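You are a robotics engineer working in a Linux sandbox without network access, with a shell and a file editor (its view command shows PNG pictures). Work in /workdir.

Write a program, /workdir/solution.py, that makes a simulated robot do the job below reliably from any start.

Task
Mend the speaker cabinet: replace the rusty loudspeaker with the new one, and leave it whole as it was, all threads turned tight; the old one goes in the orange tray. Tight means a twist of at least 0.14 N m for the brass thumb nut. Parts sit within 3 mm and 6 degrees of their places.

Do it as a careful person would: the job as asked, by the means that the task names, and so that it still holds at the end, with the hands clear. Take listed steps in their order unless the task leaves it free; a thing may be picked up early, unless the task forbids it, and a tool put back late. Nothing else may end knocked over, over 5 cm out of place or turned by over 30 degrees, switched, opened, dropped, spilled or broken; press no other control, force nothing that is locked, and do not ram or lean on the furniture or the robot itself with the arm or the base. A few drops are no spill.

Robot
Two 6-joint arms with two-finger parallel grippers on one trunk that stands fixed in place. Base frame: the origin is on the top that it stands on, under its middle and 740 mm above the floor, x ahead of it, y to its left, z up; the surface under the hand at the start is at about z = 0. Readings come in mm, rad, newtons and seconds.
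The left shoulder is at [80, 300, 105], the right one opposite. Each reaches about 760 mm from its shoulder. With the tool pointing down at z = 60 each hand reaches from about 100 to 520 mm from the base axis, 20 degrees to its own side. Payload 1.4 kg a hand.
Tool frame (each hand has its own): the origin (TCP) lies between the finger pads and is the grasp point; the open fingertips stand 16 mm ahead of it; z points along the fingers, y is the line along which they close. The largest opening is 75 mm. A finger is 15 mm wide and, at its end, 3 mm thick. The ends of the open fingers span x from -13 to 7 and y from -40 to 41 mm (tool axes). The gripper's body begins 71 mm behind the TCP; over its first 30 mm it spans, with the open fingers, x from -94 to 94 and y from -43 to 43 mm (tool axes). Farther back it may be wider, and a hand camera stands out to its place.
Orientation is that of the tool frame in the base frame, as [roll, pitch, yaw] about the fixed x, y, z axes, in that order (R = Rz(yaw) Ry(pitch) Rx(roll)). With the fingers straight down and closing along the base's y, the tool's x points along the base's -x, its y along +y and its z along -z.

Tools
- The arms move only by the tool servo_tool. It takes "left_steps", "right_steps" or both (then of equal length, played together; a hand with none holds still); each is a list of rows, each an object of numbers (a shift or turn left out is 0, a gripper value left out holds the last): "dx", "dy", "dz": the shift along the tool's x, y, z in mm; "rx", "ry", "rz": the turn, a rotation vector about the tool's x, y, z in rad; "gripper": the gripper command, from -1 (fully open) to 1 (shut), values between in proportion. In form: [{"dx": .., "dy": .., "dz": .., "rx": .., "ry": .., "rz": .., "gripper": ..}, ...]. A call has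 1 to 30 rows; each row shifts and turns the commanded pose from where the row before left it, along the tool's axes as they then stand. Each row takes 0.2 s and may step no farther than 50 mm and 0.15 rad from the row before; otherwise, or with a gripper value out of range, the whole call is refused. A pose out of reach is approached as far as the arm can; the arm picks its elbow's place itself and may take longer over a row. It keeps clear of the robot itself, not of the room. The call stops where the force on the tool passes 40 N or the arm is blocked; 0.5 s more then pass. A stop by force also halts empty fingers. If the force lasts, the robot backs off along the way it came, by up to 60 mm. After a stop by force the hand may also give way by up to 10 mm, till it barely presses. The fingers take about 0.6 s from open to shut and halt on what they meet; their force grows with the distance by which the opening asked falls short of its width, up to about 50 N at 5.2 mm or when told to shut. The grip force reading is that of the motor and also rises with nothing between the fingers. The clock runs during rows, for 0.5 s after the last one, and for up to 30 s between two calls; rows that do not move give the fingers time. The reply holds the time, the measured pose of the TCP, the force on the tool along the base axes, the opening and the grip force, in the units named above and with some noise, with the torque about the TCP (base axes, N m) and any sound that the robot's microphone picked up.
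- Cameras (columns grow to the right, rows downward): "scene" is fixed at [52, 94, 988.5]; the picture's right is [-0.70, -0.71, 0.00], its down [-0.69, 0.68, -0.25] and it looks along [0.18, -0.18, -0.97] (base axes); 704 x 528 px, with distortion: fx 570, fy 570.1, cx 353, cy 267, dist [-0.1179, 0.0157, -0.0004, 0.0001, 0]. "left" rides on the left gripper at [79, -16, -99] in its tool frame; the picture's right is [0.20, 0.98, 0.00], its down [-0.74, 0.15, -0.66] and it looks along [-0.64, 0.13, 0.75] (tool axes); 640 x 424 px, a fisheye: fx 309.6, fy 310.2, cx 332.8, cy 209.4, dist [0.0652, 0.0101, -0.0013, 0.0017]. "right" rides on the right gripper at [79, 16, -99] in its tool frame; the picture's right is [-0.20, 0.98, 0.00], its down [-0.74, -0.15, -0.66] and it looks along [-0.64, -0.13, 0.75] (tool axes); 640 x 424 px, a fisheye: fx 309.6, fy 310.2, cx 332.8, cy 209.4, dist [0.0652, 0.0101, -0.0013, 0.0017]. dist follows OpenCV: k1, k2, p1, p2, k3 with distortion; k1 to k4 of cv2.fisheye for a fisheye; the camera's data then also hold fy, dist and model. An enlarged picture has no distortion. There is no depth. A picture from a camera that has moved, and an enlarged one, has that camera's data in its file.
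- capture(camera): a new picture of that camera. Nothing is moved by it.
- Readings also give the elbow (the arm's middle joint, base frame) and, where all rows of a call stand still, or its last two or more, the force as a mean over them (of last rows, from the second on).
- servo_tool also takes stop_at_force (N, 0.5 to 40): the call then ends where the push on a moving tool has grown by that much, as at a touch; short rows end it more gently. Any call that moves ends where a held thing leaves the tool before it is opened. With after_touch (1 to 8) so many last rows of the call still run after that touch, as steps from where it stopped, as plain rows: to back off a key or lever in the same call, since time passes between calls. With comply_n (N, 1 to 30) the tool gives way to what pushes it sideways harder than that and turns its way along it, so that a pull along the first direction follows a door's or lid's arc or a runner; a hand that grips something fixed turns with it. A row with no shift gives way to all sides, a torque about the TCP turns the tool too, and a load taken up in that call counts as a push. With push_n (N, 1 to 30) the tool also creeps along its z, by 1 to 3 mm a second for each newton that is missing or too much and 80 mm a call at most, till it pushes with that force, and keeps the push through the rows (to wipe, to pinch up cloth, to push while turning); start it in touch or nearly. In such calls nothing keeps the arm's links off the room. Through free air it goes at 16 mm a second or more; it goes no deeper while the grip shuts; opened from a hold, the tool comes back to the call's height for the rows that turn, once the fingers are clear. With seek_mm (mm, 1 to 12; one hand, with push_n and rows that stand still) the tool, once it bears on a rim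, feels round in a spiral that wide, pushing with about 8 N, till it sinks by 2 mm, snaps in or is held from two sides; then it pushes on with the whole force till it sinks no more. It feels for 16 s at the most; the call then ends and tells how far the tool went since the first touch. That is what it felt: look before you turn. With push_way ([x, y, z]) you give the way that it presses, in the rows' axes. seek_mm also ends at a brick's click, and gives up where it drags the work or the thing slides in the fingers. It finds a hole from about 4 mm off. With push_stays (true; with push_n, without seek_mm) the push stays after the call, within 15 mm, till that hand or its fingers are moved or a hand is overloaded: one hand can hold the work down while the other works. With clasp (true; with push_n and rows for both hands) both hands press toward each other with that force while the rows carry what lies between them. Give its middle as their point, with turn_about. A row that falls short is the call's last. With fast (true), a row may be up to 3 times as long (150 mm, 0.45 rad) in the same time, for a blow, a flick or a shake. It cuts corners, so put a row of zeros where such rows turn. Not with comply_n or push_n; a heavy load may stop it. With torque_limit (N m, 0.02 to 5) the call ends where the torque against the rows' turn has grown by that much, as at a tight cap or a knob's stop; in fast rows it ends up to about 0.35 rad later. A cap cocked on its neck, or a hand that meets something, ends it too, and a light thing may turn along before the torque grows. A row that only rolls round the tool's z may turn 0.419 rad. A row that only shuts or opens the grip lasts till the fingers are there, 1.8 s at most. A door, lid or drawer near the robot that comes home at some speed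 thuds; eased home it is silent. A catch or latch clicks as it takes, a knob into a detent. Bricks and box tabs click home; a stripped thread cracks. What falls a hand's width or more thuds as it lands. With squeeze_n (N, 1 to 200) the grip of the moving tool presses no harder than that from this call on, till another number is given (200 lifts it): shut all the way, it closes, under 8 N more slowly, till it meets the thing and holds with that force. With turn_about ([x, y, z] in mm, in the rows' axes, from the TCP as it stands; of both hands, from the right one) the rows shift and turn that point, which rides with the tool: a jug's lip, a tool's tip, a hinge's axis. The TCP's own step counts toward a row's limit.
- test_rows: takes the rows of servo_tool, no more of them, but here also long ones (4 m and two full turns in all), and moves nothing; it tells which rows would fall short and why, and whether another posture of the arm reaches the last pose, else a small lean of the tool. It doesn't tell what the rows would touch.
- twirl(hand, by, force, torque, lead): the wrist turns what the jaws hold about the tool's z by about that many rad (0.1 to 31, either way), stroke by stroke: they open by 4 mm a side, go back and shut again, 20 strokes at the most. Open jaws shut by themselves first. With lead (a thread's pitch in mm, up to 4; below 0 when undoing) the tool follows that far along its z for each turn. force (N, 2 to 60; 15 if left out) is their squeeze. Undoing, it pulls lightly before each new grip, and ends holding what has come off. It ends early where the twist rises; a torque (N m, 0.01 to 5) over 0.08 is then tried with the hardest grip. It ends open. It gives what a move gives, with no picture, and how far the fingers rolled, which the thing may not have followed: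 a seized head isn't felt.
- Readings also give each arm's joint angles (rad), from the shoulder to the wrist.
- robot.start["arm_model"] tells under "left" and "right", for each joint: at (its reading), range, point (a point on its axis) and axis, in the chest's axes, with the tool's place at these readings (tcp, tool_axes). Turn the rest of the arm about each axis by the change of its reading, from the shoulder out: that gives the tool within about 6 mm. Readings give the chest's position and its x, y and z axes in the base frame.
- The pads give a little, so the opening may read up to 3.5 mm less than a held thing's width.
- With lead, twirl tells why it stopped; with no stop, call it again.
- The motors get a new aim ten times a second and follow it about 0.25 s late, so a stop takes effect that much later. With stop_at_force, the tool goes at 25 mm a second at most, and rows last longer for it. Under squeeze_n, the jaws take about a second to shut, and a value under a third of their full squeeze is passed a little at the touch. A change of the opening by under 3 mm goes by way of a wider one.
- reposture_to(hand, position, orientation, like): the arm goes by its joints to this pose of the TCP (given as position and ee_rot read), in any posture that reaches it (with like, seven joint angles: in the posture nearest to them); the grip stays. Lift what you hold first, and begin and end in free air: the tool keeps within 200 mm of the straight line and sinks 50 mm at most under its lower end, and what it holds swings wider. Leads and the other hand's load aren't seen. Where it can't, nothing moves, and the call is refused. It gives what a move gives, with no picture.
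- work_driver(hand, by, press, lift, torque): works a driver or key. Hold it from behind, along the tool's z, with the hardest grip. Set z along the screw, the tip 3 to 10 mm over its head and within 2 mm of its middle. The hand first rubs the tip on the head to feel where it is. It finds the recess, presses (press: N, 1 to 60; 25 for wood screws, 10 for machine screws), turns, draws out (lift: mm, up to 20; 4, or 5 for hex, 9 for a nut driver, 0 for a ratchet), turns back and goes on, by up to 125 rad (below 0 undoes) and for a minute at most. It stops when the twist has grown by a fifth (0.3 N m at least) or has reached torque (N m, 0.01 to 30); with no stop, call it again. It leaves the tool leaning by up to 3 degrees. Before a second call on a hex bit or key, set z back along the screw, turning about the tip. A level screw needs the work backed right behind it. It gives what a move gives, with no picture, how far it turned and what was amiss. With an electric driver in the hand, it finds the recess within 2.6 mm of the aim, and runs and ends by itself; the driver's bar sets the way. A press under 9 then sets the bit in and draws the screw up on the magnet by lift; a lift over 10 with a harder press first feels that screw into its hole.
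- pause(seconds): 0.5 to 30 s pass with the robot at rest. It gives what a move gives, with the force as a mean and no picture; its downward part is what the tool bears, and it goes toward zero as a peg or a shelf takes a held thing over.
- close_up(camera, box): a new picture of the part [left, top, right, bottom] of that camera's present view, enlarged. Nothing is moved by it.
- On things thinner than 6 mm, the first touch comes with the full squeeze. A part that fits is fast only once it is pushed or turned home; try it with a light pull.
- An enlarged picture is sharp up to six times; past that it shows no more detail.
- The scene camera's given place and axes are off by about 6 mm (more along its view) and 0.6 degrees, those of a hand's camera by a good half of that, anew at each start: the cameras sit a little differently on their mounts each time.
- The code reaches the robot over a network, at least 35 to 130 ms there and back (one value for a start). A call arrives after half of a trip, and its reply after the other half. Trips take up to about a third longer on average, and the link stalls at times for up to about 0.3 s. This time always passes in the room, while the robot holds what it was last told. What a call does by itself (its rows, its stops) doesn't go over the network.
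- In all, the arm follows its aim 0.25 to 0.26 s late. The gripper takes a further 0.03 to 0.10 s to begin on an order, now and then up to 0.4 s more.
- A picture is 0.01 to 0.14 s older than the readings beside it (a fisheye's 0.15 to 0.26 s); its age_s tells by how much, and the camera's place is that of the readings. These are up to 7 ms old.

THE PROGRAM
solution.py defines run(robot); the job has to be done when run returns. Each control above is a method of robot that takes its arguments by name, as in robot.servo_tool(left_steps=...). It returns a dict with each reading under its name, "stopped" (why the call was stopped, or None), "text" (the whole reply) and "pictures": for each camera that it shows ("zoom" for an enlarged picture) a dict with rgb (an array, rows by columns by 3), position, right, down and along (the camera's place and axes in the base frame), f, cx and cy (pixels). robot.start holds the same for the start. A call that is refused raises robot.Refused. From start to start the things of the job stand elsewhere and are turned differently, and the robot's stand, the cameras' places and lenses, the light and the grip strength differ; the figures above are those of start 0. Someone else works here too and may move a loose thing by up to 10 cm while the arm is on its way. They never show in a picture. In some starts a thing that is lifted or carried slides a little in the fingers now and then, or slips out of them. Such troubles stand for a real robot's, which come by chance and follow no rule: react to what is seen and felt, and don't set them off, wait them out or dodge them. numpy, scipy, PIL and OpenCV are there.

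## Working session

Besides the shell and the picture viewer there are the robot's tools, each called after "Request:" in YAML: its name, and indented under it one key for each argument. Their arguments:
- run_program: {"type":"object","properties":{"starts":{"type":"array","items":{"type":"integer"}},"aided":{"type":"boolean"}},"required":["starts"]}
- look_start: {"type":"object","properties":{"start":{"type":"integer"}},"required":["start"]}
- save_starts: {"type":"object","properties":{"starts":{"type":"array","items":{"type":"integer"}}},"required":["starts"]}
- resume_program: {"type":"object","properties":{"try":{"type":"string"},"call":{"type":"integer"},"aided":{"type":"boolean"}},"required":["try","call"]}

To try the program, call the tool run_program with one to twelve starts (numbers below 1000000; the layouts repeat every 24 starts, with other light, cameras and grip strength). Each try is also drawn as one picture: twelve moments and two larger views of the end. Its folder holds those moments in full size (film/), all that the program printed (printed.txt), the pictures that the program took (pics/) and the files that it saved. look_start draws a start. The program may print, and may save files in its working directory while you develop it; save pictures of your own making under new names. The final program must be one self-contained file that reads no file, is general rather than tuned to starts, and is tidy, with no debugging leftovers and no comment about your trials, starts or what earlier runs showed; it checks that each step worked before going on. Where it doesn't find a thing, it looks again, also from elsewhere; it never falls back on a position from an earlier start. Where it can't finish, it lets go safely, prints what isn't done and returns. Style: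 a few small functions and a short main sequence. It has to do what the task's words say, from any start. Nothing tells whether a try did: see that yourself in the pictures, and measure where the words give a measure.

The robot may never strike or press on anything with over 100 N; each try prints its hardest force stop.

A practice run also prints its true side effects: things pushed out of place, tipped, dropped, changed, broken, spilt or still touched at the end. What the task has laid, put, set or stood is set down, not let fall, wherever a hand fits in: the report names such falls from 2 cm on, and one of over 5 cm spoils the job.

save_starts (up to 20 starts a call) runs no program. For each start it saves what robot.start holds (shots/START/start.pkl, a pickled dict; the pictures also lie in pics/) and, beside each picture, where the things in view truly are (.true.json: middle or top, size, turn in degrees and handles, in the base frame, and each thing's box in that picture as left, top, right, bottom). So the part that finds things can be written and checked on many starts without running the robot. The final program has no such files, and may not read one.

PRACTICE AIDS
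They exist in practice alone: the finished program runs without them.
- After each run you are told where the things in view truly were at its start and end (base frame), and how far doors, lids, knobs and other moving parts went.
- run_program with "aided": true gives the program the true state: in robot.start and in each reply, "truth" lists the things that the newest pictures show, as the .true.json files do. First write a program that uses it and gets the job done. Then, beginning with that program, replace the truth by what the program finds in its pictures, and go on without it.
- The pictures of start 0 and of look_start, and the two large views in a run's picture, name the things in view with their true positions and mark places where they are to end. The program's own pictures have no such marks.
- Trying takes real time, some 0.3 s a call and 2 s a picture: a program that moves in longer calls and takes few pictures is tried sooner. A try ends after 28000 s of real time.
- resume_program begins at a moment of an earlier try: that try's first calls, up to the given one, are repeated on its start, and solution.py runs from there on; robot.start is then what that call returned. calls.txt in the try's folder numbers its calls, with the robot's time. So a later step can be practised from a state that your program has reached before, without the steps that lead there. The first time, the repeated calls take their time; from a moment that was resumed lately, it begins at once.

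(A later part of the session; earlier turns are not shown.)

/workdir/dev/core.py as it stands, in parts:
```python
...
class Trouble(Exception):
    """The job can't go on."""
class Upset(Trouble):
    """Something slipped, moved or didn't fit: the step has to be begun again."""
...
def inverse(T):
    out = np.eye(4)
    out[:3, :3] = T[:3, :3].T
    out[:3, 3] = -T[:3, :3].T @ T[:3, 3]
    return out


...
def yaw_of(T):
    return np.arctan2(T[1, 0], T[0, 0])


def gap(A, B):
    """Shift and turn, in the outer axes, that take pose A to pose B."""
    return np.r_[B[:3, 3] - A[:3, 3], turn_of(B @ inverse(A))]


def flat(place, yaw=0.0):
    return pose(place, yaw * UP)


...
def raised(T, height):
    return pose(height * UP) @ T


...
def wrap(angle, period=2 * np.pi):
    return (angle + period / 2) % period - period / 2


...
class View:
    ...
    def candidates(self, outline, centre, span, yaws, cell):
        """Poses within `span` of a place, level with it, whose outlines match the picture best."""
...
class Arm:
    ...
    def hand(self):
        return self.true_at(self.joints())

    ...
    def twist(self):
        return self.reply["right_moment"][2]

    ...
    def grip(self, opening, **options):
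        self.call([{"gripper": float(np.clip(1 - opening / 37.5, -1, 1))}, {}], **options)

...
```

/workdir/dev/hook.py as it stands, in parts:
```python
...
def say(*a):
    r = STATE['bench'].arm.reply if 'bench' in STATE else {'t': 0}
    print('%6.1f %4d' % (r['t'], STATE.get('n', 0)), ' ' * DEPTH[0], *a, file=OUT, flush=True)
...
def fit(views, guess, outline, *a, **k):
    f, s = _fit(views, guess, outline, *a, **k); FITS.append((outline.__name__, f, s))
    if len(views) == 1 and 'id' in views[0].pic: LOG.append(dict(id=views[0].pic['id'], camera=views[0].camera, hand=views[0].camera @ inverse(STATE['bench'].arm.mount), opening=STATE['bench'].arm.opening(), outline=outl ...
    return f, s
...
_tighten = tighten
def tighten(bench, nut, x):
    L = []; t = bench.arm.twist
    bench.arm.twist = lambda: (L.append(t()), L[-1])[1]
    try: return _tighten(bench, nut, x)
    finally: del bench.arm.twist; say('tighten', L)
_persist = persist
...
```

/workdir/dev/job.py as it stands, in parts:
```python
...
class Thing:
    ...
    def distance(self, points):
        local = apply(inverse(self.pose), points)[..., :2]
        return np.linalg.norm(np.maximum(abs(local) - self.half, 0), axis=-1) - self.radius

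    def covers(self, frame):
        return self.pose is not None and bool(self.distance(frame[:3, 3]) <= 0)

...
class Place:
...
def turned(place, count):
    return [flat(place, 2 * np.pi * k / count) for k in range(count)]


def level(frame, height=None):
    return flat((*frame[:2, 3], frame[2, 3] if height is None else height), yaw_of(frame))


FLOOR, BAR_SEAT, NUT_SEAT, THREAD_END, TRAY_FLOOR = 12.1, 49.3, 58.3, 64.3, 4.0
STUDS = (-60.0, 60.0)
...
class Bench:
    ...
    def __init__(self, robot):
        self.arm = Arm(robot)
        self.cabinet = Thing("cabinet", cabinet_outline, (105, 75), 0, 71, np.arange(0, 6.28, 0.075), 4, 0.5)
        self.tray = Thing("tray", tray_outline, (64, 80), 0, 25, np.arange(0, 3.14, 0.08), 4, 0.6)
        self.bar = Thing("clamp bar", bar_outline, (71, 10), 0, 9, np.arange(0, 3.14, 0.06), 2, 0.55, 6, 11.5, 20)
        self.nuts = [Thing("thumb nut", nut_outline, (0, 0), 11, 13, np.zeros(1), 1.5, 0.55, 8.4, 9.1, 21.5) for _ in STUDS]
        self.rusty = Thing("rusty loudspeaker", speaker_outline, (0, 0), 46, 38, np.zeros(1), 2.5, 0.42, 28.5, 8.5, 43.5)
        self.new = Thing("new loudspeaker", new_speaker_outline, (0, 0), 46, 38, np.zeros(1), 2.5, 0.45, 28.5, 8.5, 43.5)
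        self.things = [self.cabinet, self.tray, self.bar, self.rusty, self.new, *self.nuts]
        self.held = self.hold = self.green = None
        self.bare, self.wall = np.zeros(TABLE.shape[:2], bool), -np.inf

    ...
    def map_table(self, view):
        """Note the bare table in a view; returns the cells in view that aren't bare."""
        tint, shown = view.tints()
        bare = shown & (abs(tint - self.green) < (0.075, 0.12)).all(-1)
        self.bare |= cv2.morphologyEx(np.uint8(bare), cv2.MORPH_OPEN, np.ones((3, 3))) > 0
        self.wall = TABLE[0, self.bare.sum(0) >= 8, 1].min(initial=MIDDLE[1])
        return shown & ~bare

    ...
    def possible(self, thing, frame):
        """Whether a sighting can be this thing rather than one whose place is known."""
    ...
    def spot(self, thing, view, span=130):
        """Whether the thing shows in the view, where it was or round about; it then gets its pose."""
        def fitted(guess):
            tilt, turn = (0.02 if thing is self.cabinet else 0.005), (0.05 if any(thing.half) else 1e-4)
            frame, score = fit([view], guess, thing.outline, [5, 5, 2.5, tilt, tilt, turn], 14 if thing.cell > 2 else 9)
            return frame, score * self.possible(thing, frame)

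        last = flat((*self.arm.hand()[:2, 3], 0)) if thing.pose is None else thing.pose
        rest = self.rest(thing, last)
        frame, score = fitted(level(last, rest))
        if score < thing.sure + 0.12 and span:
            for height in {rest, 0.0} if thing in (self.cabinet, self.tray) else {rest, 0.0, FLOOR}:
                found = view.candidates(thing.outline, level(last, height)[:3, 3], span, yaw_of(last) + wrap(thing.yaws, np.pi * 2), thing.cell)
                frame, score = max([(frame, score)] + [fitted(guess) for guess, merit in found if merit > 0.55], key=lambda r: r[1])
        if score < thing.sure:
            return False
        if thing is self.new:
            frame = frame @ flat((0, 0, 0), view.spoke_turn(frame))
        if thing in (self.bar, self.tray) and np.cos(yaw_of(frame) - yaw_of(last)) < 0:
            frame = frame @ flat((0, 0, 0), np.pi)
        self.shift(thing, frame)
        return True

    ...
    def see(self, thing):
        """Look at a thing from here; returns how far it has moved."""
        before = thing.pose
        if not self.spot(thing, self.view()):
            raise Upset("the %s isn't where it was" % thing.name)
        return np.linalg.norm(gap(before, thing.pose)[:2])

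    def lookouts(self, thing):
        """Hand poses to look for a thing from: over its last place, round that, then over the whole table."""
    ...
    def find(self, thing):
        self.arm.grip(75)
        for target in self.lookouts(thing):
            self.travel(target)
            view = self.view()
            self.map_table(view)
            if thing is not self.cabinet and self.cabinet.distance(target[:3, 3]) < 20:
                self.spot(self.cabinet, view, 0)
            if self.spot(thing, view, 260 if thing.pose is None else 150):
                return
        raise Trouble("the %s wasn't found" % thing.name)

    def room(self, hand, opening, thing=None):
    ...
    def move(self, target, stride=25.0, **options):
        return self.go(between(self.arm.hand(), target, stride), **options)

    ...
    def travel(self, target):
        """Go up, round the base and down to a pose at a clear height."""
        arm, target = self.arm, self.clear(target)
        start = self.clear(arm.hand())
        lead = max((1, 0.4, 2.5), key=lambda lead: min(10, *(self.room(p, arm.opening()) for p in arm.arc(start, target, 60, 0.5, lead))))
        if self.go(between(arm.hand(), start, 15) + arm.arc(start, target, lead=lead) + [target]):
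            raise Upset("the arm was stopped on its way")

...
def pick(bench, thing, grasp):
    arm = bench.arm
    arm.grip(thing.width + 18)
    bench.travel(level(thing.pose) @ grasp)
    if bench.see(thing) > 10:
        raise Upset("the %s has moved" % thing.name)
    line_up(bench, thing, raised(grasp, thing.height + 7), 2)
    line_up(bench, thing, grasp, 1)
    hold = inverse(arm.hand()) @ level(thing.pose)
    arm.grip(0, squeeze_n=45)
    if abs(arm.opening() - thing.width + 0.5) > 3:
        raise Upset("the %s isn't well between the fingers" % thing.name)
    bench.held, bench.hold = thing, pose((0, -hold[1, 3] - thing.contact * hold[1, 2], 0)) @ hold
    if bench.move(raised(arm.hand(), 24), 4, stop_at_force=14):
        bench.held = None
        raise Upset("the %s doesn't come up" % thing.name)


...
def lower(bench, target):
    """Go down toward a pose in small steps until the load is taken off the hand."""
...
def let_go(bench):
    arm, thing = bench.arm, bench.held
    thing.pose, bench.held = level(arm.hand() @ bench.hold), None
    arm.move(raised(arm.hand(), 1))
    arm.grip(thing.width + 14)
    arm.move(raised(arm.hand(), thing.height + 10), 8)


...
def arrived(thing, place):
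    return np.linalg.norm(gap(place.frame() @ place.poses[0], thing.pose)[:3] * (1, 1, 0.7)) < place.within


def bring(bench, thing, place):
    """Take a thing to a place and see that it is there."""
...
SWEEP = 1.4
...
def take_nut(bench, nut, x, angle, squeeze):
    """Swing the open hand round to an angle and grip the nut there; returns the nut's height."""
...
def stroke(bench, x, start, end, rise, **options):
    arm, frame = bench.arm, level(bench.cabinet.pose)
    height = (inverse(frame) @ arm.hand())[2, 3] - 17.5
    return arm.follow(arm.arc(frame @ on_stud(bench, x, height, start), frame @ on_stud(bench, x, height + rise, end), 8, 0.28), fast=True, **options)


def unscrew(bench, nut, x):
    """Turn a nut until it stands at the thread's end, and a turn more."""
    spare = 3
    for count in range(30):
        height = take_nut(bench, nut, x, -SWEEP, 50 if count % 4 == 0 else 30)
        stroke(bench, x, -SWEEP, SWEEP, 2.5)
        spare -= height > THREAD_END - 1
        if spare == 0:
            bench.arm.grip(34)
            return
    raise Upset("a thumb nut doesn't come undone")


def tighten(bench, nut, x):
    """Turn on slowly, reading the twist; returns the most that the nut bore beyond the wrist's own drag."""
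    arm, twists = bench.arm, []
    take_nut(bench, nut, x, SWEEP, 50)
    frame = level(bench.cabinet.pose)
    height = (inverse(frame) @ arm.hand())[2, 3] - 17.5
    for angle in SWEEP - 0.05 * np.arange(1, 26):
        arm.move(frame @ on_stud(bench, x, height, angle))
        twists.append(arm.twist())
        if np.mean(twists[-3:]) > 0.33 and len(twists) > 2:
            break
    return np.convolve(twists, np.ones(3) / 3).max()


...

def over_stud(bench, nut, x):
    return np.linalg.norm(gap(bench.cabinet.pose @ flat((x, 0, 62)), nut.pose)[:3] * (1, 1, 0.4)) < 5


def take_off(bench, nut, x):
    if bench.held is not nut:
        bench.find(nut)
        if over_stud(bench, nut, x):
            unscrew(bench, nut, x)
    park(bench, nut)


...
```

View /workdir/v/b.png

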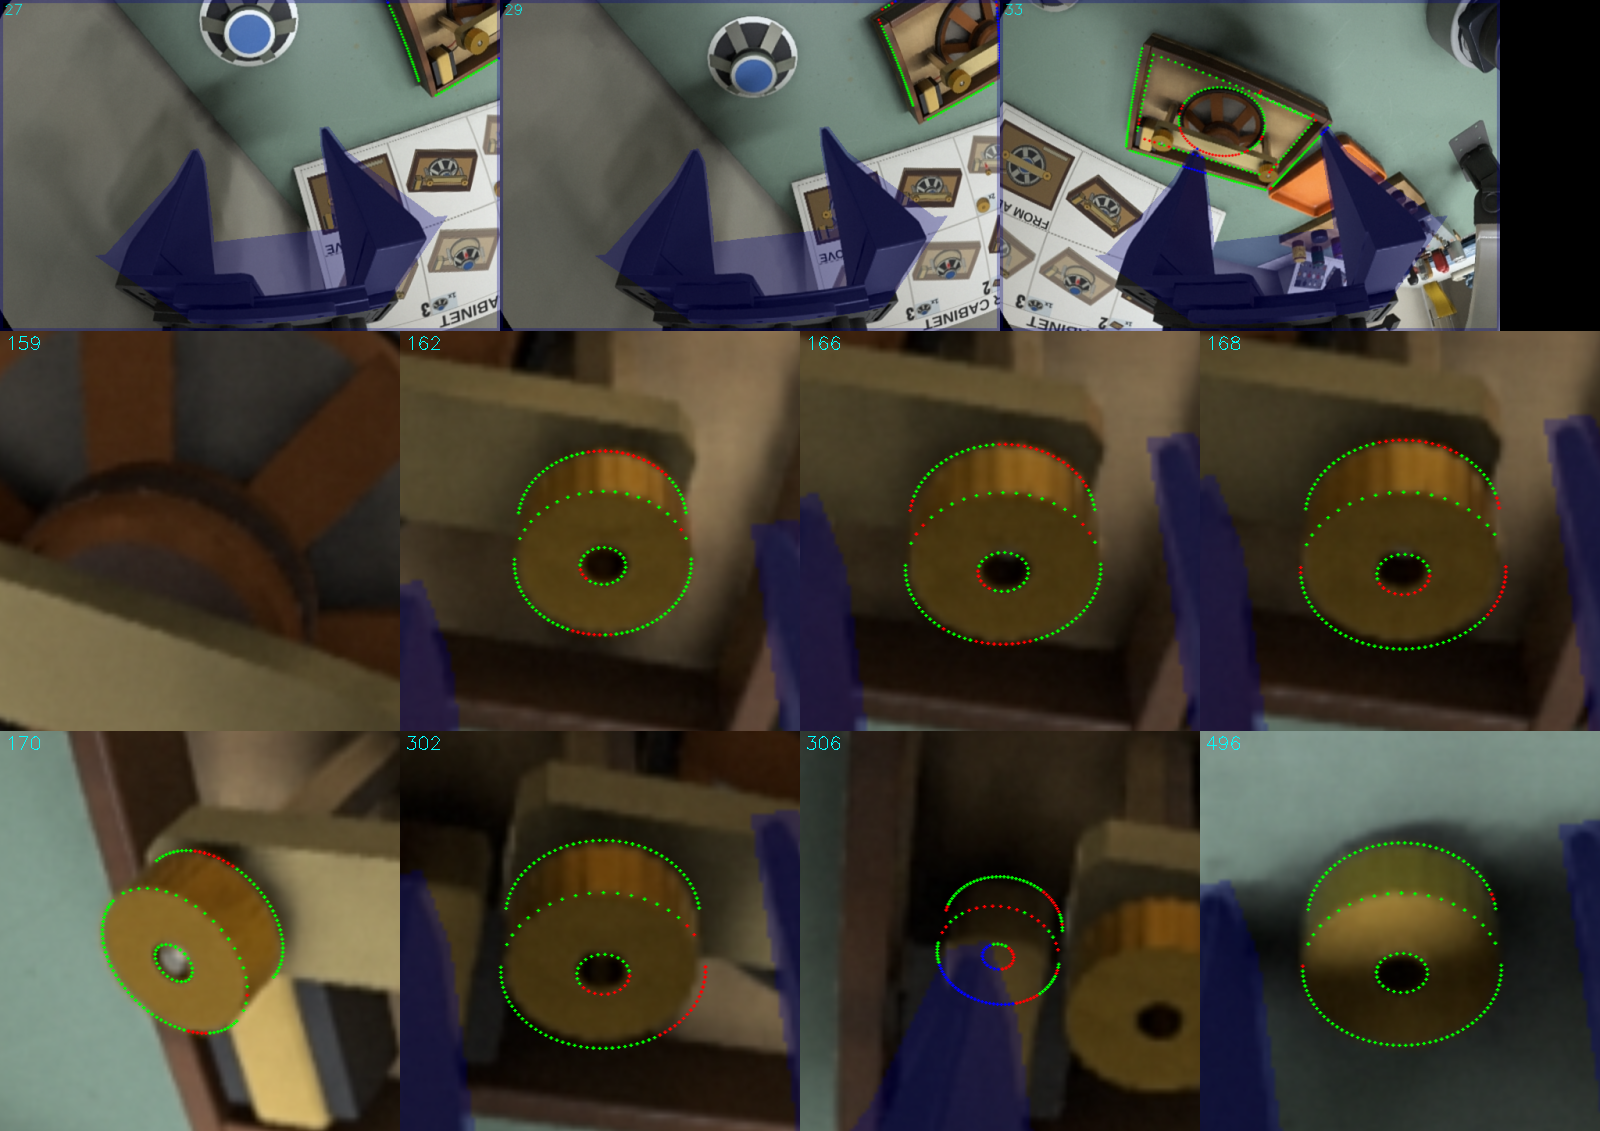

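```bash
cd /workdir/dev && python3 - <<'EOF'
s=open('job.py').read()
def rep(a,b):
    global s
    assert s.count(a)==1,(a,s.count(a)); s=s.replace(a,b)
rep('12.1, 49.3, 58.3, 64.3, 4.0','12.1, 49.3, 58.2, 63.2, 4.0')
rep('np.arange(0, 3.14, 0.08), 4, 0.6)','np.arange(0, 3.14, 0.08), 4, 0.65)')
rep('''            tilt, turn = (0.02 if thing is self.cabinet else 0.005), (0.05 if any(thing.half) else 1e-4)
            frame, score = fit([view], guess, thing.outline, [5, 5, 2.5, tilt, tilt, turn], 14 if thing.cell > 2 else 9)
            return frame, score * self.possible(thing, frame)
''','''            rise, tilt = (2.5, 0.02) if thing is self.cabinet else (0.1 if thing in self.nuts else 1.0, 0.004)
            doubt = [5, 5, rise, tilt, tilt, 0.05 if any(thing.half) else 1e-4]
            frame, score = fit([view], guess, thing.outline, doubt, 14 if thing.cell > 2 else 9)
            elsewhere = np.linalg.norm(gap(last, frame)[:2]) > 15
            return frame, (score - 0.13 * elsewhere) * self.possible(thing, frame)
''')
rep('''            for height in {rest, 0.0} if thing in (self.cabinet, self.tray) else {rest, 0.0, FLOOR}:
                found = view.candidates(thing.outline, level(last, height)[:3, 3], span, yaw_of(last) + wrap(thing.yaws, np.pi * 2), thing.cell)
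''','''            for height in {rest, 0.0, FLOOR if thing.width else 0.0}:
                found = view.candidates(thing.outline, level(last, height)[:3, 3], span, yaw_of(last) + thing.yaws, thing.cell)
''')
rep('''        self.arm.grip(75)
        for target in self.lookouts(thing):
            self.travel(target)
            view = self.view()
            self.map_table(view)
            if thing is not self.cabinet and self.cabinet.distance(target[:3, 3]) < 20:
                self.spot(self.cabinet, view, 0)
            if self.spot(thing, view, 260 if thing.pose is None else 150):
                return
        raise Trouble("the %s wasn't found" % thing.name)
''','''        """Look for a thing until it is seen at rest from above."""
        self.arm.grip(75)
        for _ in range(5):
            before = thing.pose
            for count, target in enumerate(self.lookouts(thing)):
                self.travel(target)
                view = self.view()
                self.map_table(view)
                if thing is not self.cabinet and self.cabinet.distance(target[:3, 3]) < 20:
                    self.spot(self.cabinet, view, 0)
                if self.spot(thing, view, 260 if count or before is None else 150):
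                    break
            else:
                break
            if before is not None and np.linalg.norm(gap(before, thing.pose)[:2]) < 15:
                return
        raise Trouble("the %s wasn't found" % thing.name)
''')
rep('''    if bench.move(raised(arm.hand(), 24), 4, stop_at_force=14):
        bench.held = None
        raise Upset("the %s doesn't come up" % thing.name)
''','''    start, inside = arm.hand(), bench.cabinet.covers(thing.pose)
    seated = inverse(bench.cabinet.pose) @ start
    for rise in (9, 27):
        stuck = bench.move(raised(start, rise), 3, stop_at_force=16)
        if inside:
            bench.see(bench.cabinet)
        if stuck or gap(bench.cabinet.pose @ seated, arm.hand())[2] < rise - 5.5:
            lower(bench, start)
            let_go(bench)
            raise Upset("the %s doesn't come up" % thing.name)
''')
rep('''    return np.linalg.norm(gap(place.frame() @ place.poses[0], thing.pose)[:3] * (1, 1, 0.7)) < place.within
''','''    miss = gap(level(place.frame()) @ place.poses[0], thing.pose)
    return np.linalg.norm(miss[:2]) < place.within and miss[2] < 5
''')
rep('''    """Turn a nut until it stands at the thread's end, and a turn more."""
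    spare = 3
    for count in range(30):
        height = take_nut(bench, nut, x, -SWEEP, 50 if count % 4 == 0 else 30)
        stroke(bench, x, -SWEEP, SWEEP, 2.5)
        spare -= height > THREAD_END - 1
        if spare == 0:
            bench.arm.grip(34)
            return
    raise Upset("a thumb nut doesn't come undone")
''','''    """Turn a nut until it has stood near the thread's end for some strokes."""
    heights = []
    while len(heights) < 20 and sum(height > min(heights[0] + 3.7, THREAD_END - 0.7) for height in heights) < 5:
        heights.append(take_nut(bench, nut, x, -SWEEP, 50 if len(heights) % 4 == 0 else 30))
        stroke(bench, x, -SWEEP, SWEEP, 2.5)
    bench.arm.grip(34)
''')
rep('''def tighten(bench, nut, x):
    """Turn on slowly, reading the twist; returns the most that the nut bore beyond the wrist's own drag."""
    arm, twists = bench.arm, []
''','''def tighten(bench, nut, x, drag):
    """Turn on slowly, reading the twist; returns the most that the nut bore beyond the wrist's own drag."""
    arm, twists = bench.arm, [0, 0]
''')
rep('''        twists.append(arm.twist())
        if np.mean(twists[-3:]) > 0.33 and len(twists) > 2:
            break
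''','''        twists.append(arm.twist() - drag)
        if np.mean(twists[-3:]) > 0.24:
            break
''')
rep('''    for count in range(30):
        height = take_nut(bench, nut, x, SWEEP, 30)
        if count > 6 and height > THREAD_END - 1:
            break
        if stroke(bench, x, SWEEP, -SWEEP, -1.5, torque_limit=0.12) and height < NUT_SEAT + 2:
            if tighten(bench, nut, x) > 0.25:
                bench.arm.grip(34)
                return
''','''    drags = [0.07]
    for count in range(30):
        height = take_nut(bench, nut, x, SWEEP, 30)
        if count > 7 and height > THREAD_END - 0.8:
            break
        if not stroke(bench, x, SWEEP, -SWEEP, -1.5, torque_limit=0.12):
            drags.append(bench.arm.twist())
        elif height < NUT_SEAT + 2.5 and tighten(bench, nut, x, np.median(drags)) > 0.19:
            bench.arm.grip(34)
            return
''')
rep('''    if bench.held is not nut:
        bench.find(nut)
    if bench.held is nut or not over_stud(bench, nut, x):
        bring(bench, nut, Place(bench.cabinet, turned((x, 0, THREAD_END), 8), 9.5, 0.5, 3))
''','''    bring(bench, nut, Place(bench.cabinet, turned((x, 0, THREAD_END), 8), 10.5, 0.5, 4))
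''')
rep('''def over_stud(bench, nut, x):
    return np.linalg.norm(gap(bench.cabinet.pose @ flat((x, 0, 62)), nut.pose)[:3] * (1, 1, 0.4)) < 5
''','''def stud(bench, x):
    return Place(bench.cabinet, turned((x, 0, THREAD_END), 8), 10.5, 0.5, 4)
''')
rep("if over_stud(bench, nut, x):","if arrived(nut, stud(bench, x)):")
rep("bring(bench, nut, Place(bench.cabinet, turned((x, 0, THREAD_END), 8), 10.5, 0.5, 4))","bring(bench, nut, stud(bench, x))")
open('job.py','w').write(s)
s=open('hook.py').read()
rep("def tighten(bench, nut, x):","def tighten(bench, nut, x, drag):")
rep("_tighten(bench, nut, x)","_tighten(bench, nut, x, drag)")
rep("say('tighten', L)","say('tighten', drag, L)")
open('hook.py','w').write(s)
EOF
./mk core.py job.py hook.py
```

```text
(no output)
```

Request:
run_program:
  starts: [1,2,3,4,5,7,15,22]
  aided: true

```text
start 1: the program ran to its end; ended at 951 s after 816 calls; force stops 0; side effects: none; picture: runs/023_start1/film.png
truly, at the start (base frame, mm): speaker cabinet middle [323.0, -352.0, 36.0], turned -87.0 degrees; new loudspeaker middle [402.0, -574.0, 19.0], turned 57.0 degrees; clamp bar middle [323.0, -352.0, 53.0], turned -87.0 degrees; brass thumb nut middle [320.0, -292.0, 64.0], turned -87.0 degrees; brass thumb nut middle [326.0, -412.0, 64.0], turned -87.0 degrees; rusty loudspeaker middle [323.0, -352.0, 30.0], turned -87.0 degrees; orange tray top [285.0, -153.0, 4.0], turned -90.0 degrees; valve radio chassis middle [300.0, 270.0, 44.0], turned -90.0 degrees; valve chassis leaflet middle [634.0, 270.0, 133.0], turned -90.0 degrees; purple coil middle [412.0, 50.0, 36.0], turned -80.0 degrees; fuse plug middle [348.0, 50.0, 23.0], turned -90.0 degrees; green coil middle [476.0, 50.0, 36.0],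 turned -65.0 degrees; dial bulb middle [284.0, 50.0, 27.0], turned -90.0 degrees; coil block middle [350.0, 15.0, 10.0], turned -90.0 degrees; brown fluted knob middle [220.0, 50.0, 30.0], turned -90.0 degrees; black fluted knob middle [412.0, -20.0, 30.0], turned -90.0 degrees
truly, at the end (base frame, mm): speaker cabinet middle [326.0, -355.0, 36.0], turned -87.0 degrees; new loudspeaker middle [326.0, -355.0, 30.0], turned -27.0 degrees; clamp bar middle [326.0, -355.0, 53.0], turned -87.0 degrees; brass thumb nut middle [323.0, -295.0, 64.0], turned -156.0 degrees; brass thumb nut middle [330.0, -415.0, 64.0], turned -125.0 degrees; rusty loudspeaker middle [285.0, -155.0, 23.0], turned -45.0 degrees; orange tray top [285.0, -153.0, 4.0], turned -90.0 degrees; valve radio chassis middle [300.0, 270.0, 44.0], turned -90.0 degrees; orange tray middle [285.0, -153.0, 13.0], turned -90.0 degrees; valve chassis leaflet middle [634.0, 270.0, 133.0], turned -90.0 degrees; purple coil middle [412.0, 50.0, 36.0], turned -80.0 degrees; brown fluted knob middle [220.0, -20.0, 30.0], turned -90.0 degrees; dial bulb middle [284.0, -20.0, 27.0], turned -90.0 degrees; fuse plug middle [348.0, 50.0, 23.0], turned -90.0 degrees; green coil middle [476.0, 50.0, 36.0], turned -65.0 degrees; voltage plug middle [348.0, -20.0, 23.0], turned -90.0 degrees
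Starting over: the thumb nut doesn't come up

start 2: the program ran to its end; ended at 992 s after 809 calls; force stops 0; side effects: none; picture: runs/023_start2/film.png
truly, at the start (base frame, mm): speaker cabinet middle [234.0, -351.0, 36.0], turned -97.0 degrees; new loudspeaker middle [207.0, -583.0, 19.0], turned -92.0 degrees; clamp bar middle [234.0, -351.0, 53.0], turned -97.0 degrees; brass thumb nut middle [241.0, -292.0, 64.0], turned -97.0 degrees; brass thumb nut middle [227.0, -411.0, 64.0], turned -97.0 degrees; rusty loudspeaker middle [234.0, -351.0, 30.0], turned -97.0 degrees; orange tray top [235.0, -153.0, 4.0], turned -90.0 degrees; loudspeaker leaflet middle [535.0, -303.0, 133.0], turned -89.0 degrees; valve radio chassis middle [250.0, 270.0, 44.0], turned -90.0 degrees; valve chassis leaflet middle [584.0, 270.0, 133.0], turned -90.0 degrees; orange tray middle [235.0, -153.0, 13.0], turned -90.0 degrees; green coil middle [426.0, 50.0, 36.0], turned -65.0 degrees; purple coil middle [362.0, 50.0, 36.0], turned -80.0 degrees; fuse plug middle [298.0, 50.0, 23.0], turned -90.0 degrees; yellow coil middle [426.0, -20.0, 36.0], turned -110.0 degrees; black fluted knob middle [362.0, -20.0, 30.0], turned -90.0 degrees
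truly, at the end (base frame, mm): speaker cabinet middle [234.0, -352.0, 36.0], turned -94.0 degrees; new loudspeaker middle [233.0, -351.0, 30.0], turned -92.0 degrees; clamp bar middle [233.0, -352.0, 53.0], turned -95.0 degrees; brass thumb nut middle [238.0, -292.0, 64.0], turned 62.0 degrees; brass thumb nut middle [229.0, -411.0, 64.0], turned -142.0 degrees; rusty loudspeaker middle [234.0, -153.0, 23.0], turned -45.0 degrees; orange tray top [235.0, -153.0, 4.0], turned -90.0 degrees; orange tray middle [235.0, -153.0, 13.0], turned -90.0 degrees; valve radio chassis middle [250.0, 270.0, 44.0], turned -90.0 degrees; valve chassis leaflet middle [584.0, 270.0, 133.0], turned -90.0 degrees; dial bulb middle [234.0, -20.0, 27.0], turned -90.0 degrees; green coil middle [426.0, 50.0, 36.0], turned -65.0 degrees; purple coil middle [362.0, 50.0, 36.0], turned -80.0 degrees; voltage plug middle [298.0, -20.0, 23.0], turned -90.0 degrees; brown fluted knob middle [170.0, -20.0, 30.0], turned -90.0 degrees; black fluted knob middle [362.0, -20.0, 30.0], turned -90.0 degrees
Starting over: the thumb nut doesn't come up

start 3: the program ran to its end; ended at 694 s after 521 calls; force stops 0; side effects: none; picture: runs/023_start3/film.png
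truly, at the start (base frame, mm): speaker cabinet middle [246.0, -111.0, 36.0], turned -86.0 degrees; new loudspeaker middle [250.0, -330.0, 19.0], turned 177.0 degrees; clamp bar middle [246.0, -111.0, 53.0], turned -86.0 degrees; brass thumb nut middle [242.0, -51.0, 64.0], turned -86.0 degrees; brass thumb nut middle [250.0, -171.0, 64.0], turned -86.0 degrees; rusty loudspeaker middle [246.0, -111.0, 30.0], turned -86.0 degrees; orange tray top [285.0, 97.0, 4.0], turned -90.0 degrees; purple coil middle [412.0, 300.0, 36.0], turned -80.0 degrees; fuse plug middle [348.0, 300.0, 23.0], turned -90.0 degrees; green coil middle [476.0, 300.0, 36.0], turned -65.0 degrees; black fluted knob middle [412.0, 230.0, 30.0], turned -90.0 degrees; voltage plug middle [348.0, 230.0, 23.0], turned -90.0 degrees; yellow coil middle [476.0, 230.0, 36.0], turned -110.0 degrees; coil block middle [350.0, 265.0, 10.0], turned -90.0 degrees; dial bulb middle [284.0, 300.0, 27.0], turned -90.0 degrees; dial bulb middle [284.0, 230.0, 27.0], turned -90.0 degrees
truly, at the end (base frame, mm): speaker cabinet middle [246.0, -111.0, 36.0], turned -86.0 degrees; new loudspeaker middle [250.0, -330.0, 19.0], turned 177.0 degrees; clamp bar middle [246.0, -111.0, 53.0], turned -86.0 degrees; brass thumb nut middle [242.0, -51.0, 69.0], turned 99.0 degrees; brass thumb nut middle [250.0, -171.0, 64.0], turned -86.0 degrees; rusty loudspeaker middle [246.0, -111.0, 30.0], turned -86.0 degrees; orange tray top [285.0, 97.0, 4.0], turned -90.0 degrees; purple coil middle [412.0, 300.0, 36.0], turned -80.0 degrees; fuse plug middle [348.0, 300.0, 23.0], turned -90.0 degrees; green coil middle [476.0, 300.0, 36.0], turned -65.0 degrees; black fluted knob middle [412.0, 230.0, 30.0], turned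 -90.0 degrees; voltage plug middle [348.0, 230.0, 23.0], turned -90.0 degrees; yellow coil middle [476.0, 230.0, 36.0], turned -110.0 degrees; coil block middle [350.0, 265.0, 10.0], turned -90.0 degrees; dial bulb middle [284.0, 300.0, 27.0], turned -90.0 degrees; dial bulb middle [284.0, 230.0, 27.0], turned -90.0 degrees
Starting over: the thumb nut isn't where it was
Starting over: the thumb nut isn't where it was
Starting over: the thumb nut isn't where it was
Starting over: the thumb nut isn't where it was
Starting over: the thumb nut isn't where it was
Starting over: the thumb nut isn't where it was
Starting over: the thumb nut isn't where it was
Starting over: the thumb nut isn't where it was
Stopped: it failed again and again. Not done: take off a thumb nut; take off a thumb nut; take off the clamp bar; put the rusty loudspeaker in the tray; seat the new loudspeaker; put the clamp bar on; screw a thumb nut tight; screw a thumb nut tight.

start 4: the program ran to its end; ended at 57 s after 40 calls; force stops 0; side effects: none; picture: runs/023_start4/film.png
truly, at the start (base frame, mm): speaker cabinet middle [410.0, -122.0, 36.0], turned -91.0 degrees; new loudspeaker middle [166.0, -204.0, 19.0], turned 3.0 degrees; clamp bar middle [410.0, -122.0, 53.0], turned -91.0 degrees; brass thumb nut middle [411.0, -62.0, 64.0], turned -91.0 degrees; brass thumb nut middle [409.0, -182.0, 64.0], turned -91.0 degrees; rusty loudspeaker middle [410.0, -122.0, 30.0], turned -91.0 degrees; orange tray top [285.0, 97.0, 4.0], turned -90.0 degrees; purple coil middle [412.0, 300.0, 36.0], turned -80.0 degrees; fuse plug middle [348.0, 300.0, 23.0], turned -90.0 degrees; green coil middle [476.0, 300.0, 36.0], turned -65.0 degrees; black fluted knob middle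 [412.0, 230.0, 30.0], turned -90.0 degrees; voltage plug middle [348.0, 230.0, 23.0], turned -90.0 degrees; yellow coil middle [476.0, 230.0, 36.0], turned -110.0 degrees; coil block middle [350.0, 265.0, 10.0], turned -90.0 degrees; dial bulb middle [284.0, 300.0, 27.0], turned -90.0 degrees; dial bulb middle [284.0, 230.0, 27.0], turned -90.0 degrees
truly, at the end (base frame, mm): speaker cabinet middle [410.0, -122.0, 36.0], turned -91.0 degrees; new loudspeaker middle [166.0, -204.0, 19.0], turned 3.0 degrees; clamp bar middle [410.0, -122.0, 53.0], turned -91.0 degrees; brass thumb nut middle [411.0, -62.0, 64.0], turned -91.0 degrees; brass thumb nut middle [409.0, -182.0, 64.0], turned -91.0 degrees; rusty loudspeaker middle [410.0, -122.0, 30.0], turned -91.0 degrees; orange tray top [285.0, 97.0, 4.0], turned -90.0 degrees; purple coil middle [412.0, 300.0, 36.0], turned -80.0 degrees; fuse plug middle [348.0, 300.0, 23.0], turned -90.0 degrees; green coil middle [476.0, 300.0, 36.0], turned -65.0 degrees; black fluted knob middle [412.0, 230.0, 30.0], turned -90.0 degrees; voltage plug middle [348.0, 230.0, 23.0], turned -90.0 degrees; yellow coil middle [476.0, 230.0, 36.0], turned -110.0 degrees; coil block middle [350.0, 265.0, 10.0], turned -90.0 degrees; dial bulb middle [284.0, 300.0, 27.0], turned -90.0 degrees; dial bulb middle [284.0, 230.0, 27.0], turned -90.0 degrees
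Stopped: the new loudspeaker wasn't found. Not done: look the table over; take off a thumb nut; take off a thumb nut; take off the clamp bar; put the rusty loudspeaker in the tray; seat the new loudspeaker; put the clamp bar on; screw a thumb nut tight; screw a thumb nut tight.

start 5: the program ran to its end; ended at 1039 s after 816 calls; force stops 0; side effects: none; picture: runs/023_start5/film.png
truly, at the start (base frame, mm): speaker cabinet middle [364.0, -401.0, 36.0], turned -77.0 degrees; new loudspeaker middle [145.0, -564.0, 19.0], turned 173.0 degrees; clamp bar middle [364.0, -401.0, 53.0], turned -77.0 degrees; brass thumb nut middle [350.0, -342.0, 64.0], turned -77.0 degrees; brass thumb nut middle [378.0, -459.0, 64.0], turned -77.0 degrees; rusty loudspeaker middle [364.0, -401.0, 30.0], turned -77.0 degrees; orange tray top [235.0, -153.0, 4.0], turned -90.0 degrees; valve radio chassis middle [250.0, 270.0, 44.0], turned -90.0 degrees; valve chassis leaflet middle [584.0, 270.0, 133.0], turned -90.0 degrees; loudspeaker leaflet middle [584.0, -340.0, 133.0], turned -90.0 degrees; orange tray middle [235.0, -153.0, 13.0], turned -90.0 degrees; green coil middle [426.0, 50.0, 36.0], turned -65.0 degrees; purple coil middle [362.0, 50.0, 36.0], turned -80.0 degrees; fuse plug middle [298.0, 50.0, 23.0], turned -90.0 degrees; yellow coil middle [426.0, -20.0, 36.0], turned -110.0 degrees; black fluted knob middle [362.0, -20.0, 30.0], turned -90.0 degrees
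truly, at the end (base frame, mm): speaker cabinet middle [369.0, -401.0, 36.0], turned -77.0 degrees; new loudspeaker middle [370.0, -401.0, 30.0], turned 165.0 degrees; clamp bar middle [369.0, -400.0, 53.0], turned -77.0 degrees; brass thumb nut middle [356.0, -343.0, 64.0], turned 89.0 degrees; brass thumb nut middle [382.0, -460.0, 64.0], turned 86.0 degrees; rusty loudspeaker middle [235.0, -152.0, 23.0], turned -45.0 degrees; orange tray top [235.0, -153.0, 4.0], turned -90.0 degrees; orange tray middle [235.0, -153.0, 13.0], turned -90.0 degrees; valve radio chassis middle [250.0, 270.0, 44.0], turned -90.0 degrees; valve chassis leaflet middle [584.0, 270.0, 133.0], turned -90.0 degrees; dial bulb middle [234.0, -20.0, 27.0], turned -90.0 degrees; green coil middle [426.0, 50.0, 36.0], turned -65.0 degrees; purple coil middle [362.0, 50.0, 36.0], turned -80.0 degrees; voltage plug middle [298.0, -20.0, 23.0], turned -90.0 degrees; brown fluted knob middle [170.0, -20.0, 30.0], turned -90.0 degrees; black fluted knob middle [362.0, -20.0, 30.0], turned -90.0 degrees
Starting over: the thumb nut doesn't come up

start 7: the program ran to its end; ended at 966 s after 815 calls; force stops 0; side effects: none; picture: runs/023_start7/film.png
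truly, at the start (base frame, mm): speaker cabinet middle [253.0, -363.0, 36.0], turned -77.0 degrees; new loudspeaker middle [193.0, -569.0, 19.0], turned -61.0 degrees; clamp bar middle [253.0, -363.0, 53.0], turned -77.0 degrees; brass thumb nut middle [239.0, -304.0, 64.0], turned -77.0 degrees; brass thumb nut middle [266.0, -421.0, 64.0], turned -77.0 degrees; rusty loudspeaker middle [253.0, -363.0, 30.0], turned -77.0 degrees; orange tray top [235.0, -153.0, 4.0], turned -90.0 degrees; loudspeaker leaflet middle [539.0, -408.0, 133.0], turned -97.0 degrees; valve radio chassis middle [250.0, 270.0, 44.0], turned -90.0 degrees; valve chassis leaflet middle [584.0, 270.0, 133.0], turned -90.0 degrees; orange tray middle [235.0, -153.0, 13.0], turned -90.0 degrees; green coil middle [426.0, 50.0, 36.0], turned -65.0 degrees; purple coil middle [362.0, 50.0, 36.0], turned -80.0 degrees; fuse plug middle [298.0, 50.0, 23.0], turned -90.0 degrees; yellow coil middle [426.0, -20.0, 36.0], turned -110.0 degrees; black fluted knob middle [362.0, -20.0, 30.0], turned -90.0 degrees
truly, at the end (base frame, mm): speaker cabinet middle [260.0, -360.0, 36.0], turned -81.0 degrees; new loudspeaker middle [259.0, -359.0, 30.0], turned -80.0 degrees; clamp bar middle [259.0, -359.0, 53.0], turned -82.0 degrees; brass thumb nut middle [251.0, -300.0, 64.0], turned -68.0 degrees; brass thumb nut middle [269.0, -419.0, 64.0], turned 129.0 degrees; rusty loudspeaker middle [234.0, -153.0, 23.0], turned -45.0 degrees; orange tray top [235.0, -153.0, 4.0], turned -90.0 degrees; orange tray middle [235.0, -153.0, 13.0], turned -90.0 degrees; valve radio chassis middle [250.0, 270.0, 44.0], turned -90.0 degrees; valve chassis leaflet middle [584.0, 270.0, 133.0], turned -90.0 degrees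; dial bulb middle [234.0, -20.0, 27.0], turned -90.0 degrees; voltage plug middle [298.0, -20.0, 23.0], turned -90.0 degrees; green coil middle [426.0, 50.0, 36.0], turned -65.0 degrees; purple coil middle [362.0, 50.0, 36.0], turned -80.0 degrees; brown fluted knob middle [170.0, -20.0, 30.0], turned -90.0 degrees; black fluted knob middle [362.0, -20.0, 30.0], turned -90.0 degrees
Starting over: the thumb nut doesn't come up

start 15: the program ran to its end; ended at 510 s after 398 calls; force stops 0; side effects: none; picture: runs/023_start15/film.png
truly, at the start (base frame, mm): speaker cabinet middle [254.0, -156.0, 36.0], turned -116.0 degrees; new loudspeaker middle [238.0, -372.0, 19.0], turned 159.0 degrees; clamp bar middle [254.0, -156.0, 53.0], turned -116.0 degrees; brass thumb nut middle [280.0, -102.0, 64.0], turned -116.0 degrees; brass thumb nut middle [227.0, -209.0, 64.0], turned -116.0 degrees; rusty loudspeaker middle [254.0, -156.0, 30.0], turned -116.0 degrees; orange tray top [285.0, 97.0, 4.0], turned -90.0 degrees; purple coil middle [412.0, 300.0, 36.0], turned -80.0 degrees; fuse plug middle [348.0, 300.0, 23.0], turned -90.0 degrees; green coil middle [476.0, 300.0, 36.0], turned -65.0 degrees; black fluted knob middle [412.0, 230.0, 30.0], turned -90.0 degrees; voltage plug middle [348.0, 230.0, 23.0], turned -90.0 degrees; yellow coil middle [476.0, 230.0, 36.0], turned -110.0 degrees; coil block middle [350.0, 265.0, 10.0], turned -90.0 degrees; dial bulb middle [284.0, 300.0, 27.0], turned -90.0 degrees; dial bulb middle [284.0, 230.0, 27.0], turned -90.0 degrees
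truly, at the end (base frame, mm): speaker cabinet middle [253.0, -156.0, 36.0], turned -117.0 degrees; new loudspeaker middle [238.0, -372.0, 19.0], turned 159.0 degrees; clamp bar middle [387.0, -310.0, 5.0], turned -174.0 degrees; brass thumb nut middle [143.0, -104.0, 7.0], turned -154.0 degrees; brass thumb nut middle [356.0, -239.0, 7.0], turned 77.0 degrees; rusty loudspeaker middle [283.0, 96.0, 23.0], turned -135.0 degrees; orange tray top [285.0, 97.0, 4.0], turned -90.0 degrees; purple coil middle [412.0, 300.0, 36.0], turned -80.0 degrees; fuse plug middle [348.0, 300.0, 23.0], turned -90.0 degrees; green coil middle [476.0, 300.0, 36.0], turned -65.0 degrees; black fluted knob middle [412.0, 230.0, 30.0], turned -90.0 degrees; voltage plug middle [348.0, 230.0, 23.0], turned -90.0 degrees; yellow coil middle [476.0, 230.0, 36.0], turned -110.0 degrees; coil block middle [350.0, 265.0, 10.0], turned -90.0 degrees; dial bulb middle [284.0, 300.0, 27.0], turned -90.0 degrees; dial bulb middle [284.0, 230.0, 27.0], turned -90.0 degrees
Stopped: there is no room to take the new loudspeaker. Not done: seat the new loudspeaker; put the clamp bar on; screw a thumb nut tight; screw a thumb nut tight.

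start 22: the program ran to its end; ended at 1080 s after 858 calls; force stops 0; side effects: none; picture: runs/023_start22/film.png
truly, at the start (base frame, mm): speaker cabinet middle [265.0, -356.0, 36.0], turned -103.0 degrees; new loudspeaker middle [176.0, -551.0, 19.0], turned -16.0 degrees; clamp bar middle [265.0, -356.0, 53.0], turned -103.0 degrees; brass thumb nut middle [278.0, -297.0, 64.0], turned -103.0 degrees; brass thumb nut middle [251.0, -414.0, 64.0], turned -103.0 degrees; rusty loudspeaker middle [265.0, -356.0, 30.0], turned -103.0 degrees; orange tray top [285.0, -103.0, 4.0], turned -90.0 degrees; valve radio chassis middle [300.0, 320.0, 44.0], turned -90.0 degrees; loudspeaker leaflet middle [532.0, -248.0, 133.0], turned -97.0 degrees; purple coil middle [412.0, 100.0, 36.0], turned -80.0 degrees; fuse plug middle [348.0, 100.0, 23.0], turned -90.0 degrees; green coil middle [476.0, 100.0, 36.0], turned -65.0 degrees; valve chassis leaflet middle [634.0, 320.0, 133.0], turned -90.0 degrees; dial bulb middle [284.0, 100.0, 27.0], turned -90.0 degrees; orange tray middle [285.0, -103.0, 13.0], turned -90.0 degrees; coil block middle [350.0, 65.0, 10.0], turned -90.0 degrees
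truly, at the end (base frame, mm): speaker cabinet middle [266.0, -359.0, 36.0], turned -103.0 degrees; new loudspeaker middle [266.0, -359.0, 30.0], turned -41.0 degrees; clamp bar middle [266.0, -359.0, 53.0], turned -103.0 degrees; brass thumb nut middle [280.0, -301.0, 64.0], turned -97.0 degrees; brass thumb nut middle [253.0, -418.0, 64.0], turned -147.0 degrees; rusty loudspeaker middle [285.0, -104.0, 23.0], turned -40.0 degrees; orange tray top [285.0, -103.0, 4.0], turned -90.0 degrees; valve radio chassis middle [300.0, 320.0, 44.0], turned -90.0 degrees; orange tray middle [285.0, -103.0, 13.0], turned -90.0 degrees; purple coil middle [412.0, 100.0, 36.0], turned -80.0 degrees; fuse plug middle [348.0, 100.0, 23.0], turned -90.0 degrees; green coil middle [476.0, 100.0, 36.0], turned -65.0 degrees; valve chassis leaflet middle [634.0, 320.0, 133.0], turned -90.0 degrees; dial bulb middle [284.0, 100.0, 27.0], turned -90.0 degrees; coil block middle [350.0, 65.0, 10.0], turned -90.0 degrees; loudspeaker leaflet middle [532.0, -248.0, 133.0], turned -97.0 degrees
Starting over: the thumb nut doesn't come up
Starting over: the rusty loudspeaker slipped out of the fingers
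```

```bash
cd /workdir/runs; for d in 023*; do echo "## $d"; grep "!\|\* \|tighten\| end \|calibrate\|Error" $d/trace.txt | sed 's/  */ /g; s/\.0\b//g' | cut -c1-170 | head -14; done
```

```text
## 023_start1
 31 21 < calibrate [ 323.9 -349.9 0.8 -91.3] = [ 0.01 0.09 -0.34 -0.61 0.12 -3.57] [-0.93 7.16 -2.18] [ 325.7 -349. 0. -87.8] miss 1.22 mount [ 4.29 0.65 -4.97] [0.86, 0.
 357.6 280 ! pick the thumb nut doesn't come up
 770.3 663 tighten 0.04 [0.17, 0.21, 0.22, 0.25, 0.28, 0.31, 0.37]
 944.7 813 tighten 0.05 [0.22, 0.15, 0.26, 0.23, 0.23, 0.31, 0.37]
 951.3 816 end fmax 15.635216659835578 real 936 cpu 27
## 023_start15
 30.6 21 < calibrate [ 253.6 -158. 0.3 -113. ] = [-0.01 0.44 -0.01 -0.4 -1.13 2.46] [-0.37 -6.34 -1.86] [ 253.1 -156.5 0. -115.6] miss 0.84 mount [-1. -0.07 0.02] [0.81, 
 505.9 396 ! choose_grasp there is no room to take the new loudspeaker
 509.9 398 end fmax 17.168575945604807 real 491 cpu 17
## 023_start2
 30.7 21 < calibrate [ 233.2 -348.9 1.4 -98.8] = [ 0. 0.11 -0.35 -0.69 -0.26 -2.31] [-3.4 1.24 -4.14] [ 234.6 -351.7 0. -96.7] miss 0.95 mount [-4.16 -0.19 1.75] [0.87, 0
 371.3 278 ! pick the thumb nut doesn't come up
 800.1 660 tighten 0.06 [0.21, 0.14, 0.2, 0.25, 0.28, 0.28, 0.29, 0.32, 0.33]
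 985.4 806 tighten 0.055 [0.12, 0.27, 0.17, 0.3, 0.21, 0.24, 0.32, 0.31, 0.39]
 992.4 809 end fmax 23.185771498917177 real 967 cpu 25
## 023_start22
 30.6 21 < calibrate [ 270.2 -367.8 -2.9 -106.8] = [-0. -0.16 -0.96 5.04 -1.56 -4.37] [ 16.87 -1.16 -10.65] [ 265.2 -358.3 0. -102.4] miss 0.62 mount [ 0.4 -1.74 2.74] [0
 392.7 284 ! pick the thumb nut doesn't come up
 536.6 404 * ['stopped in row 5 (right hand): the held thing left the tool; the commanded pose is now the measured one'] [0, 0.5, 0.4]
 539.4 404 ! put the rusty loudspeaker slipped out of the fingers
 876.9 701 tighten 0.06 [0.1, 0.19, 0.16, 0.23, 0.27, 0.26, 0.34, 0.28, 0.39]
1073.1 855 tighten 0.06 [0.16, 0.24, 0.29, 0.28, 0.42]
1080.3 858 end fmax 20.788458336298053 real 986 cpu 27
## 023_start3
 30.2 21 < calibrate [ 242.1 -119.1 -0.4 -83.6] = [-0. -0.62 -0.15 -1.7 0.45 2.46] [-8.01 -1.28 -3.5 ] [ 247.1 -112. 0. -86.3] miss 0.72 mount [-0.63 -0.82 5.06] [0.87, 0
 204.8 149 ! line_up the thumb nut isn't where it was
 204.8 149 ! pick the thumb nut isn't where it was
 277.9 202 ! line_up the thumb nut isn't where it was
 277.9 202 ! pick the thumb nut isn't where it was
 343 252 ! line_up the thumb nut isn't where it was
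 343 252 ! pick the thumb nut isn't where it was
 404.6 299 ! line_up the thumb nut isn't where it was
 404.6 299 ! pick the thumb nut isn't where it was
 467.3 346 ! line_up the thumb nut isn't where it was
 467.3 346 ! pick the thumb nut isn't where it was
 543.1 405 ! line_up the thumb nut isn't where it was
 543.1 405 ! pick the thumb nut isn't where it was
 618.8 463 ! line_up the thumb nut isn't where it was
## 023_start4
 29 21 < calibrate [ 415.9 -119.8 1.7 -86.3] = [-0.01 -0.61 0.21 2.72 -0.9 4.33] [11.45 -5.52 -6.48] [ 410.4 -122.3 0. -90.4] miss 1.17 mount [-3.54 -0.96 8.34] [0.82, 0.
 52.9 38 ! find the new loudspeaker wasn't found
 52.9 38 ! survey the new loudspeaker wasn't found
 57.2 40 end fmax 4.72122865364515 real 85 cpu 7
## 023_start5
 30.6 21 < calibrate [ 374.2 -412.3 0.7 -76.7] = [ 0.01 -0.08 0.12 5.09 0.8 0.14] [21.8 5.06 -2.29] [ 364.7 -399.2 0. -76.8] miss 1.16 mount [-1.17 -2.57 -2.17] [0.91, 0.
 402.5 293 ! pick the thumb nut doesn't come up
 840 663 tighten 0.065 [0.19, 0.23, 0.32, 0.38]
1032.1 813 tighten 0.06 [0.16, 0.22, 0.24, 0.33, 0.33, 0.43]
1039.1 816 end fmax 23.2163735324878 real 999 cpu 26
## 023_start7
 29.2 21 < calibrate [ 246.4 -360.6 0.8 -76.2] = [-0.01 -0.02 -0.47 -1.37 -1.04 0.44] [-6.94 -2.87 -2.39] [ 253.3 -363.8 0. -76.8] miss 1.28 mount [-1.74 -0.99 3.3 ] [0.8
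 361.8 280 * ["stopped in row 3 (right hand): the force on the tool changed by as much as was asked; the commanded pose now lies on the row's line, as far along as the to
 368.6 286 ! pick the thumb nut doesn't come up
 786.2 672 tighten 0.055 [0.12, 0.19, 0.21, 0.25, 0.29, 0.26, 0.35]
 959 812 tighten 0.045 [0.16, 0.18, 0.25, 0.31, 0.32]
 966 815 end fmax 20.112185361118765 real 960 cpu 26
```

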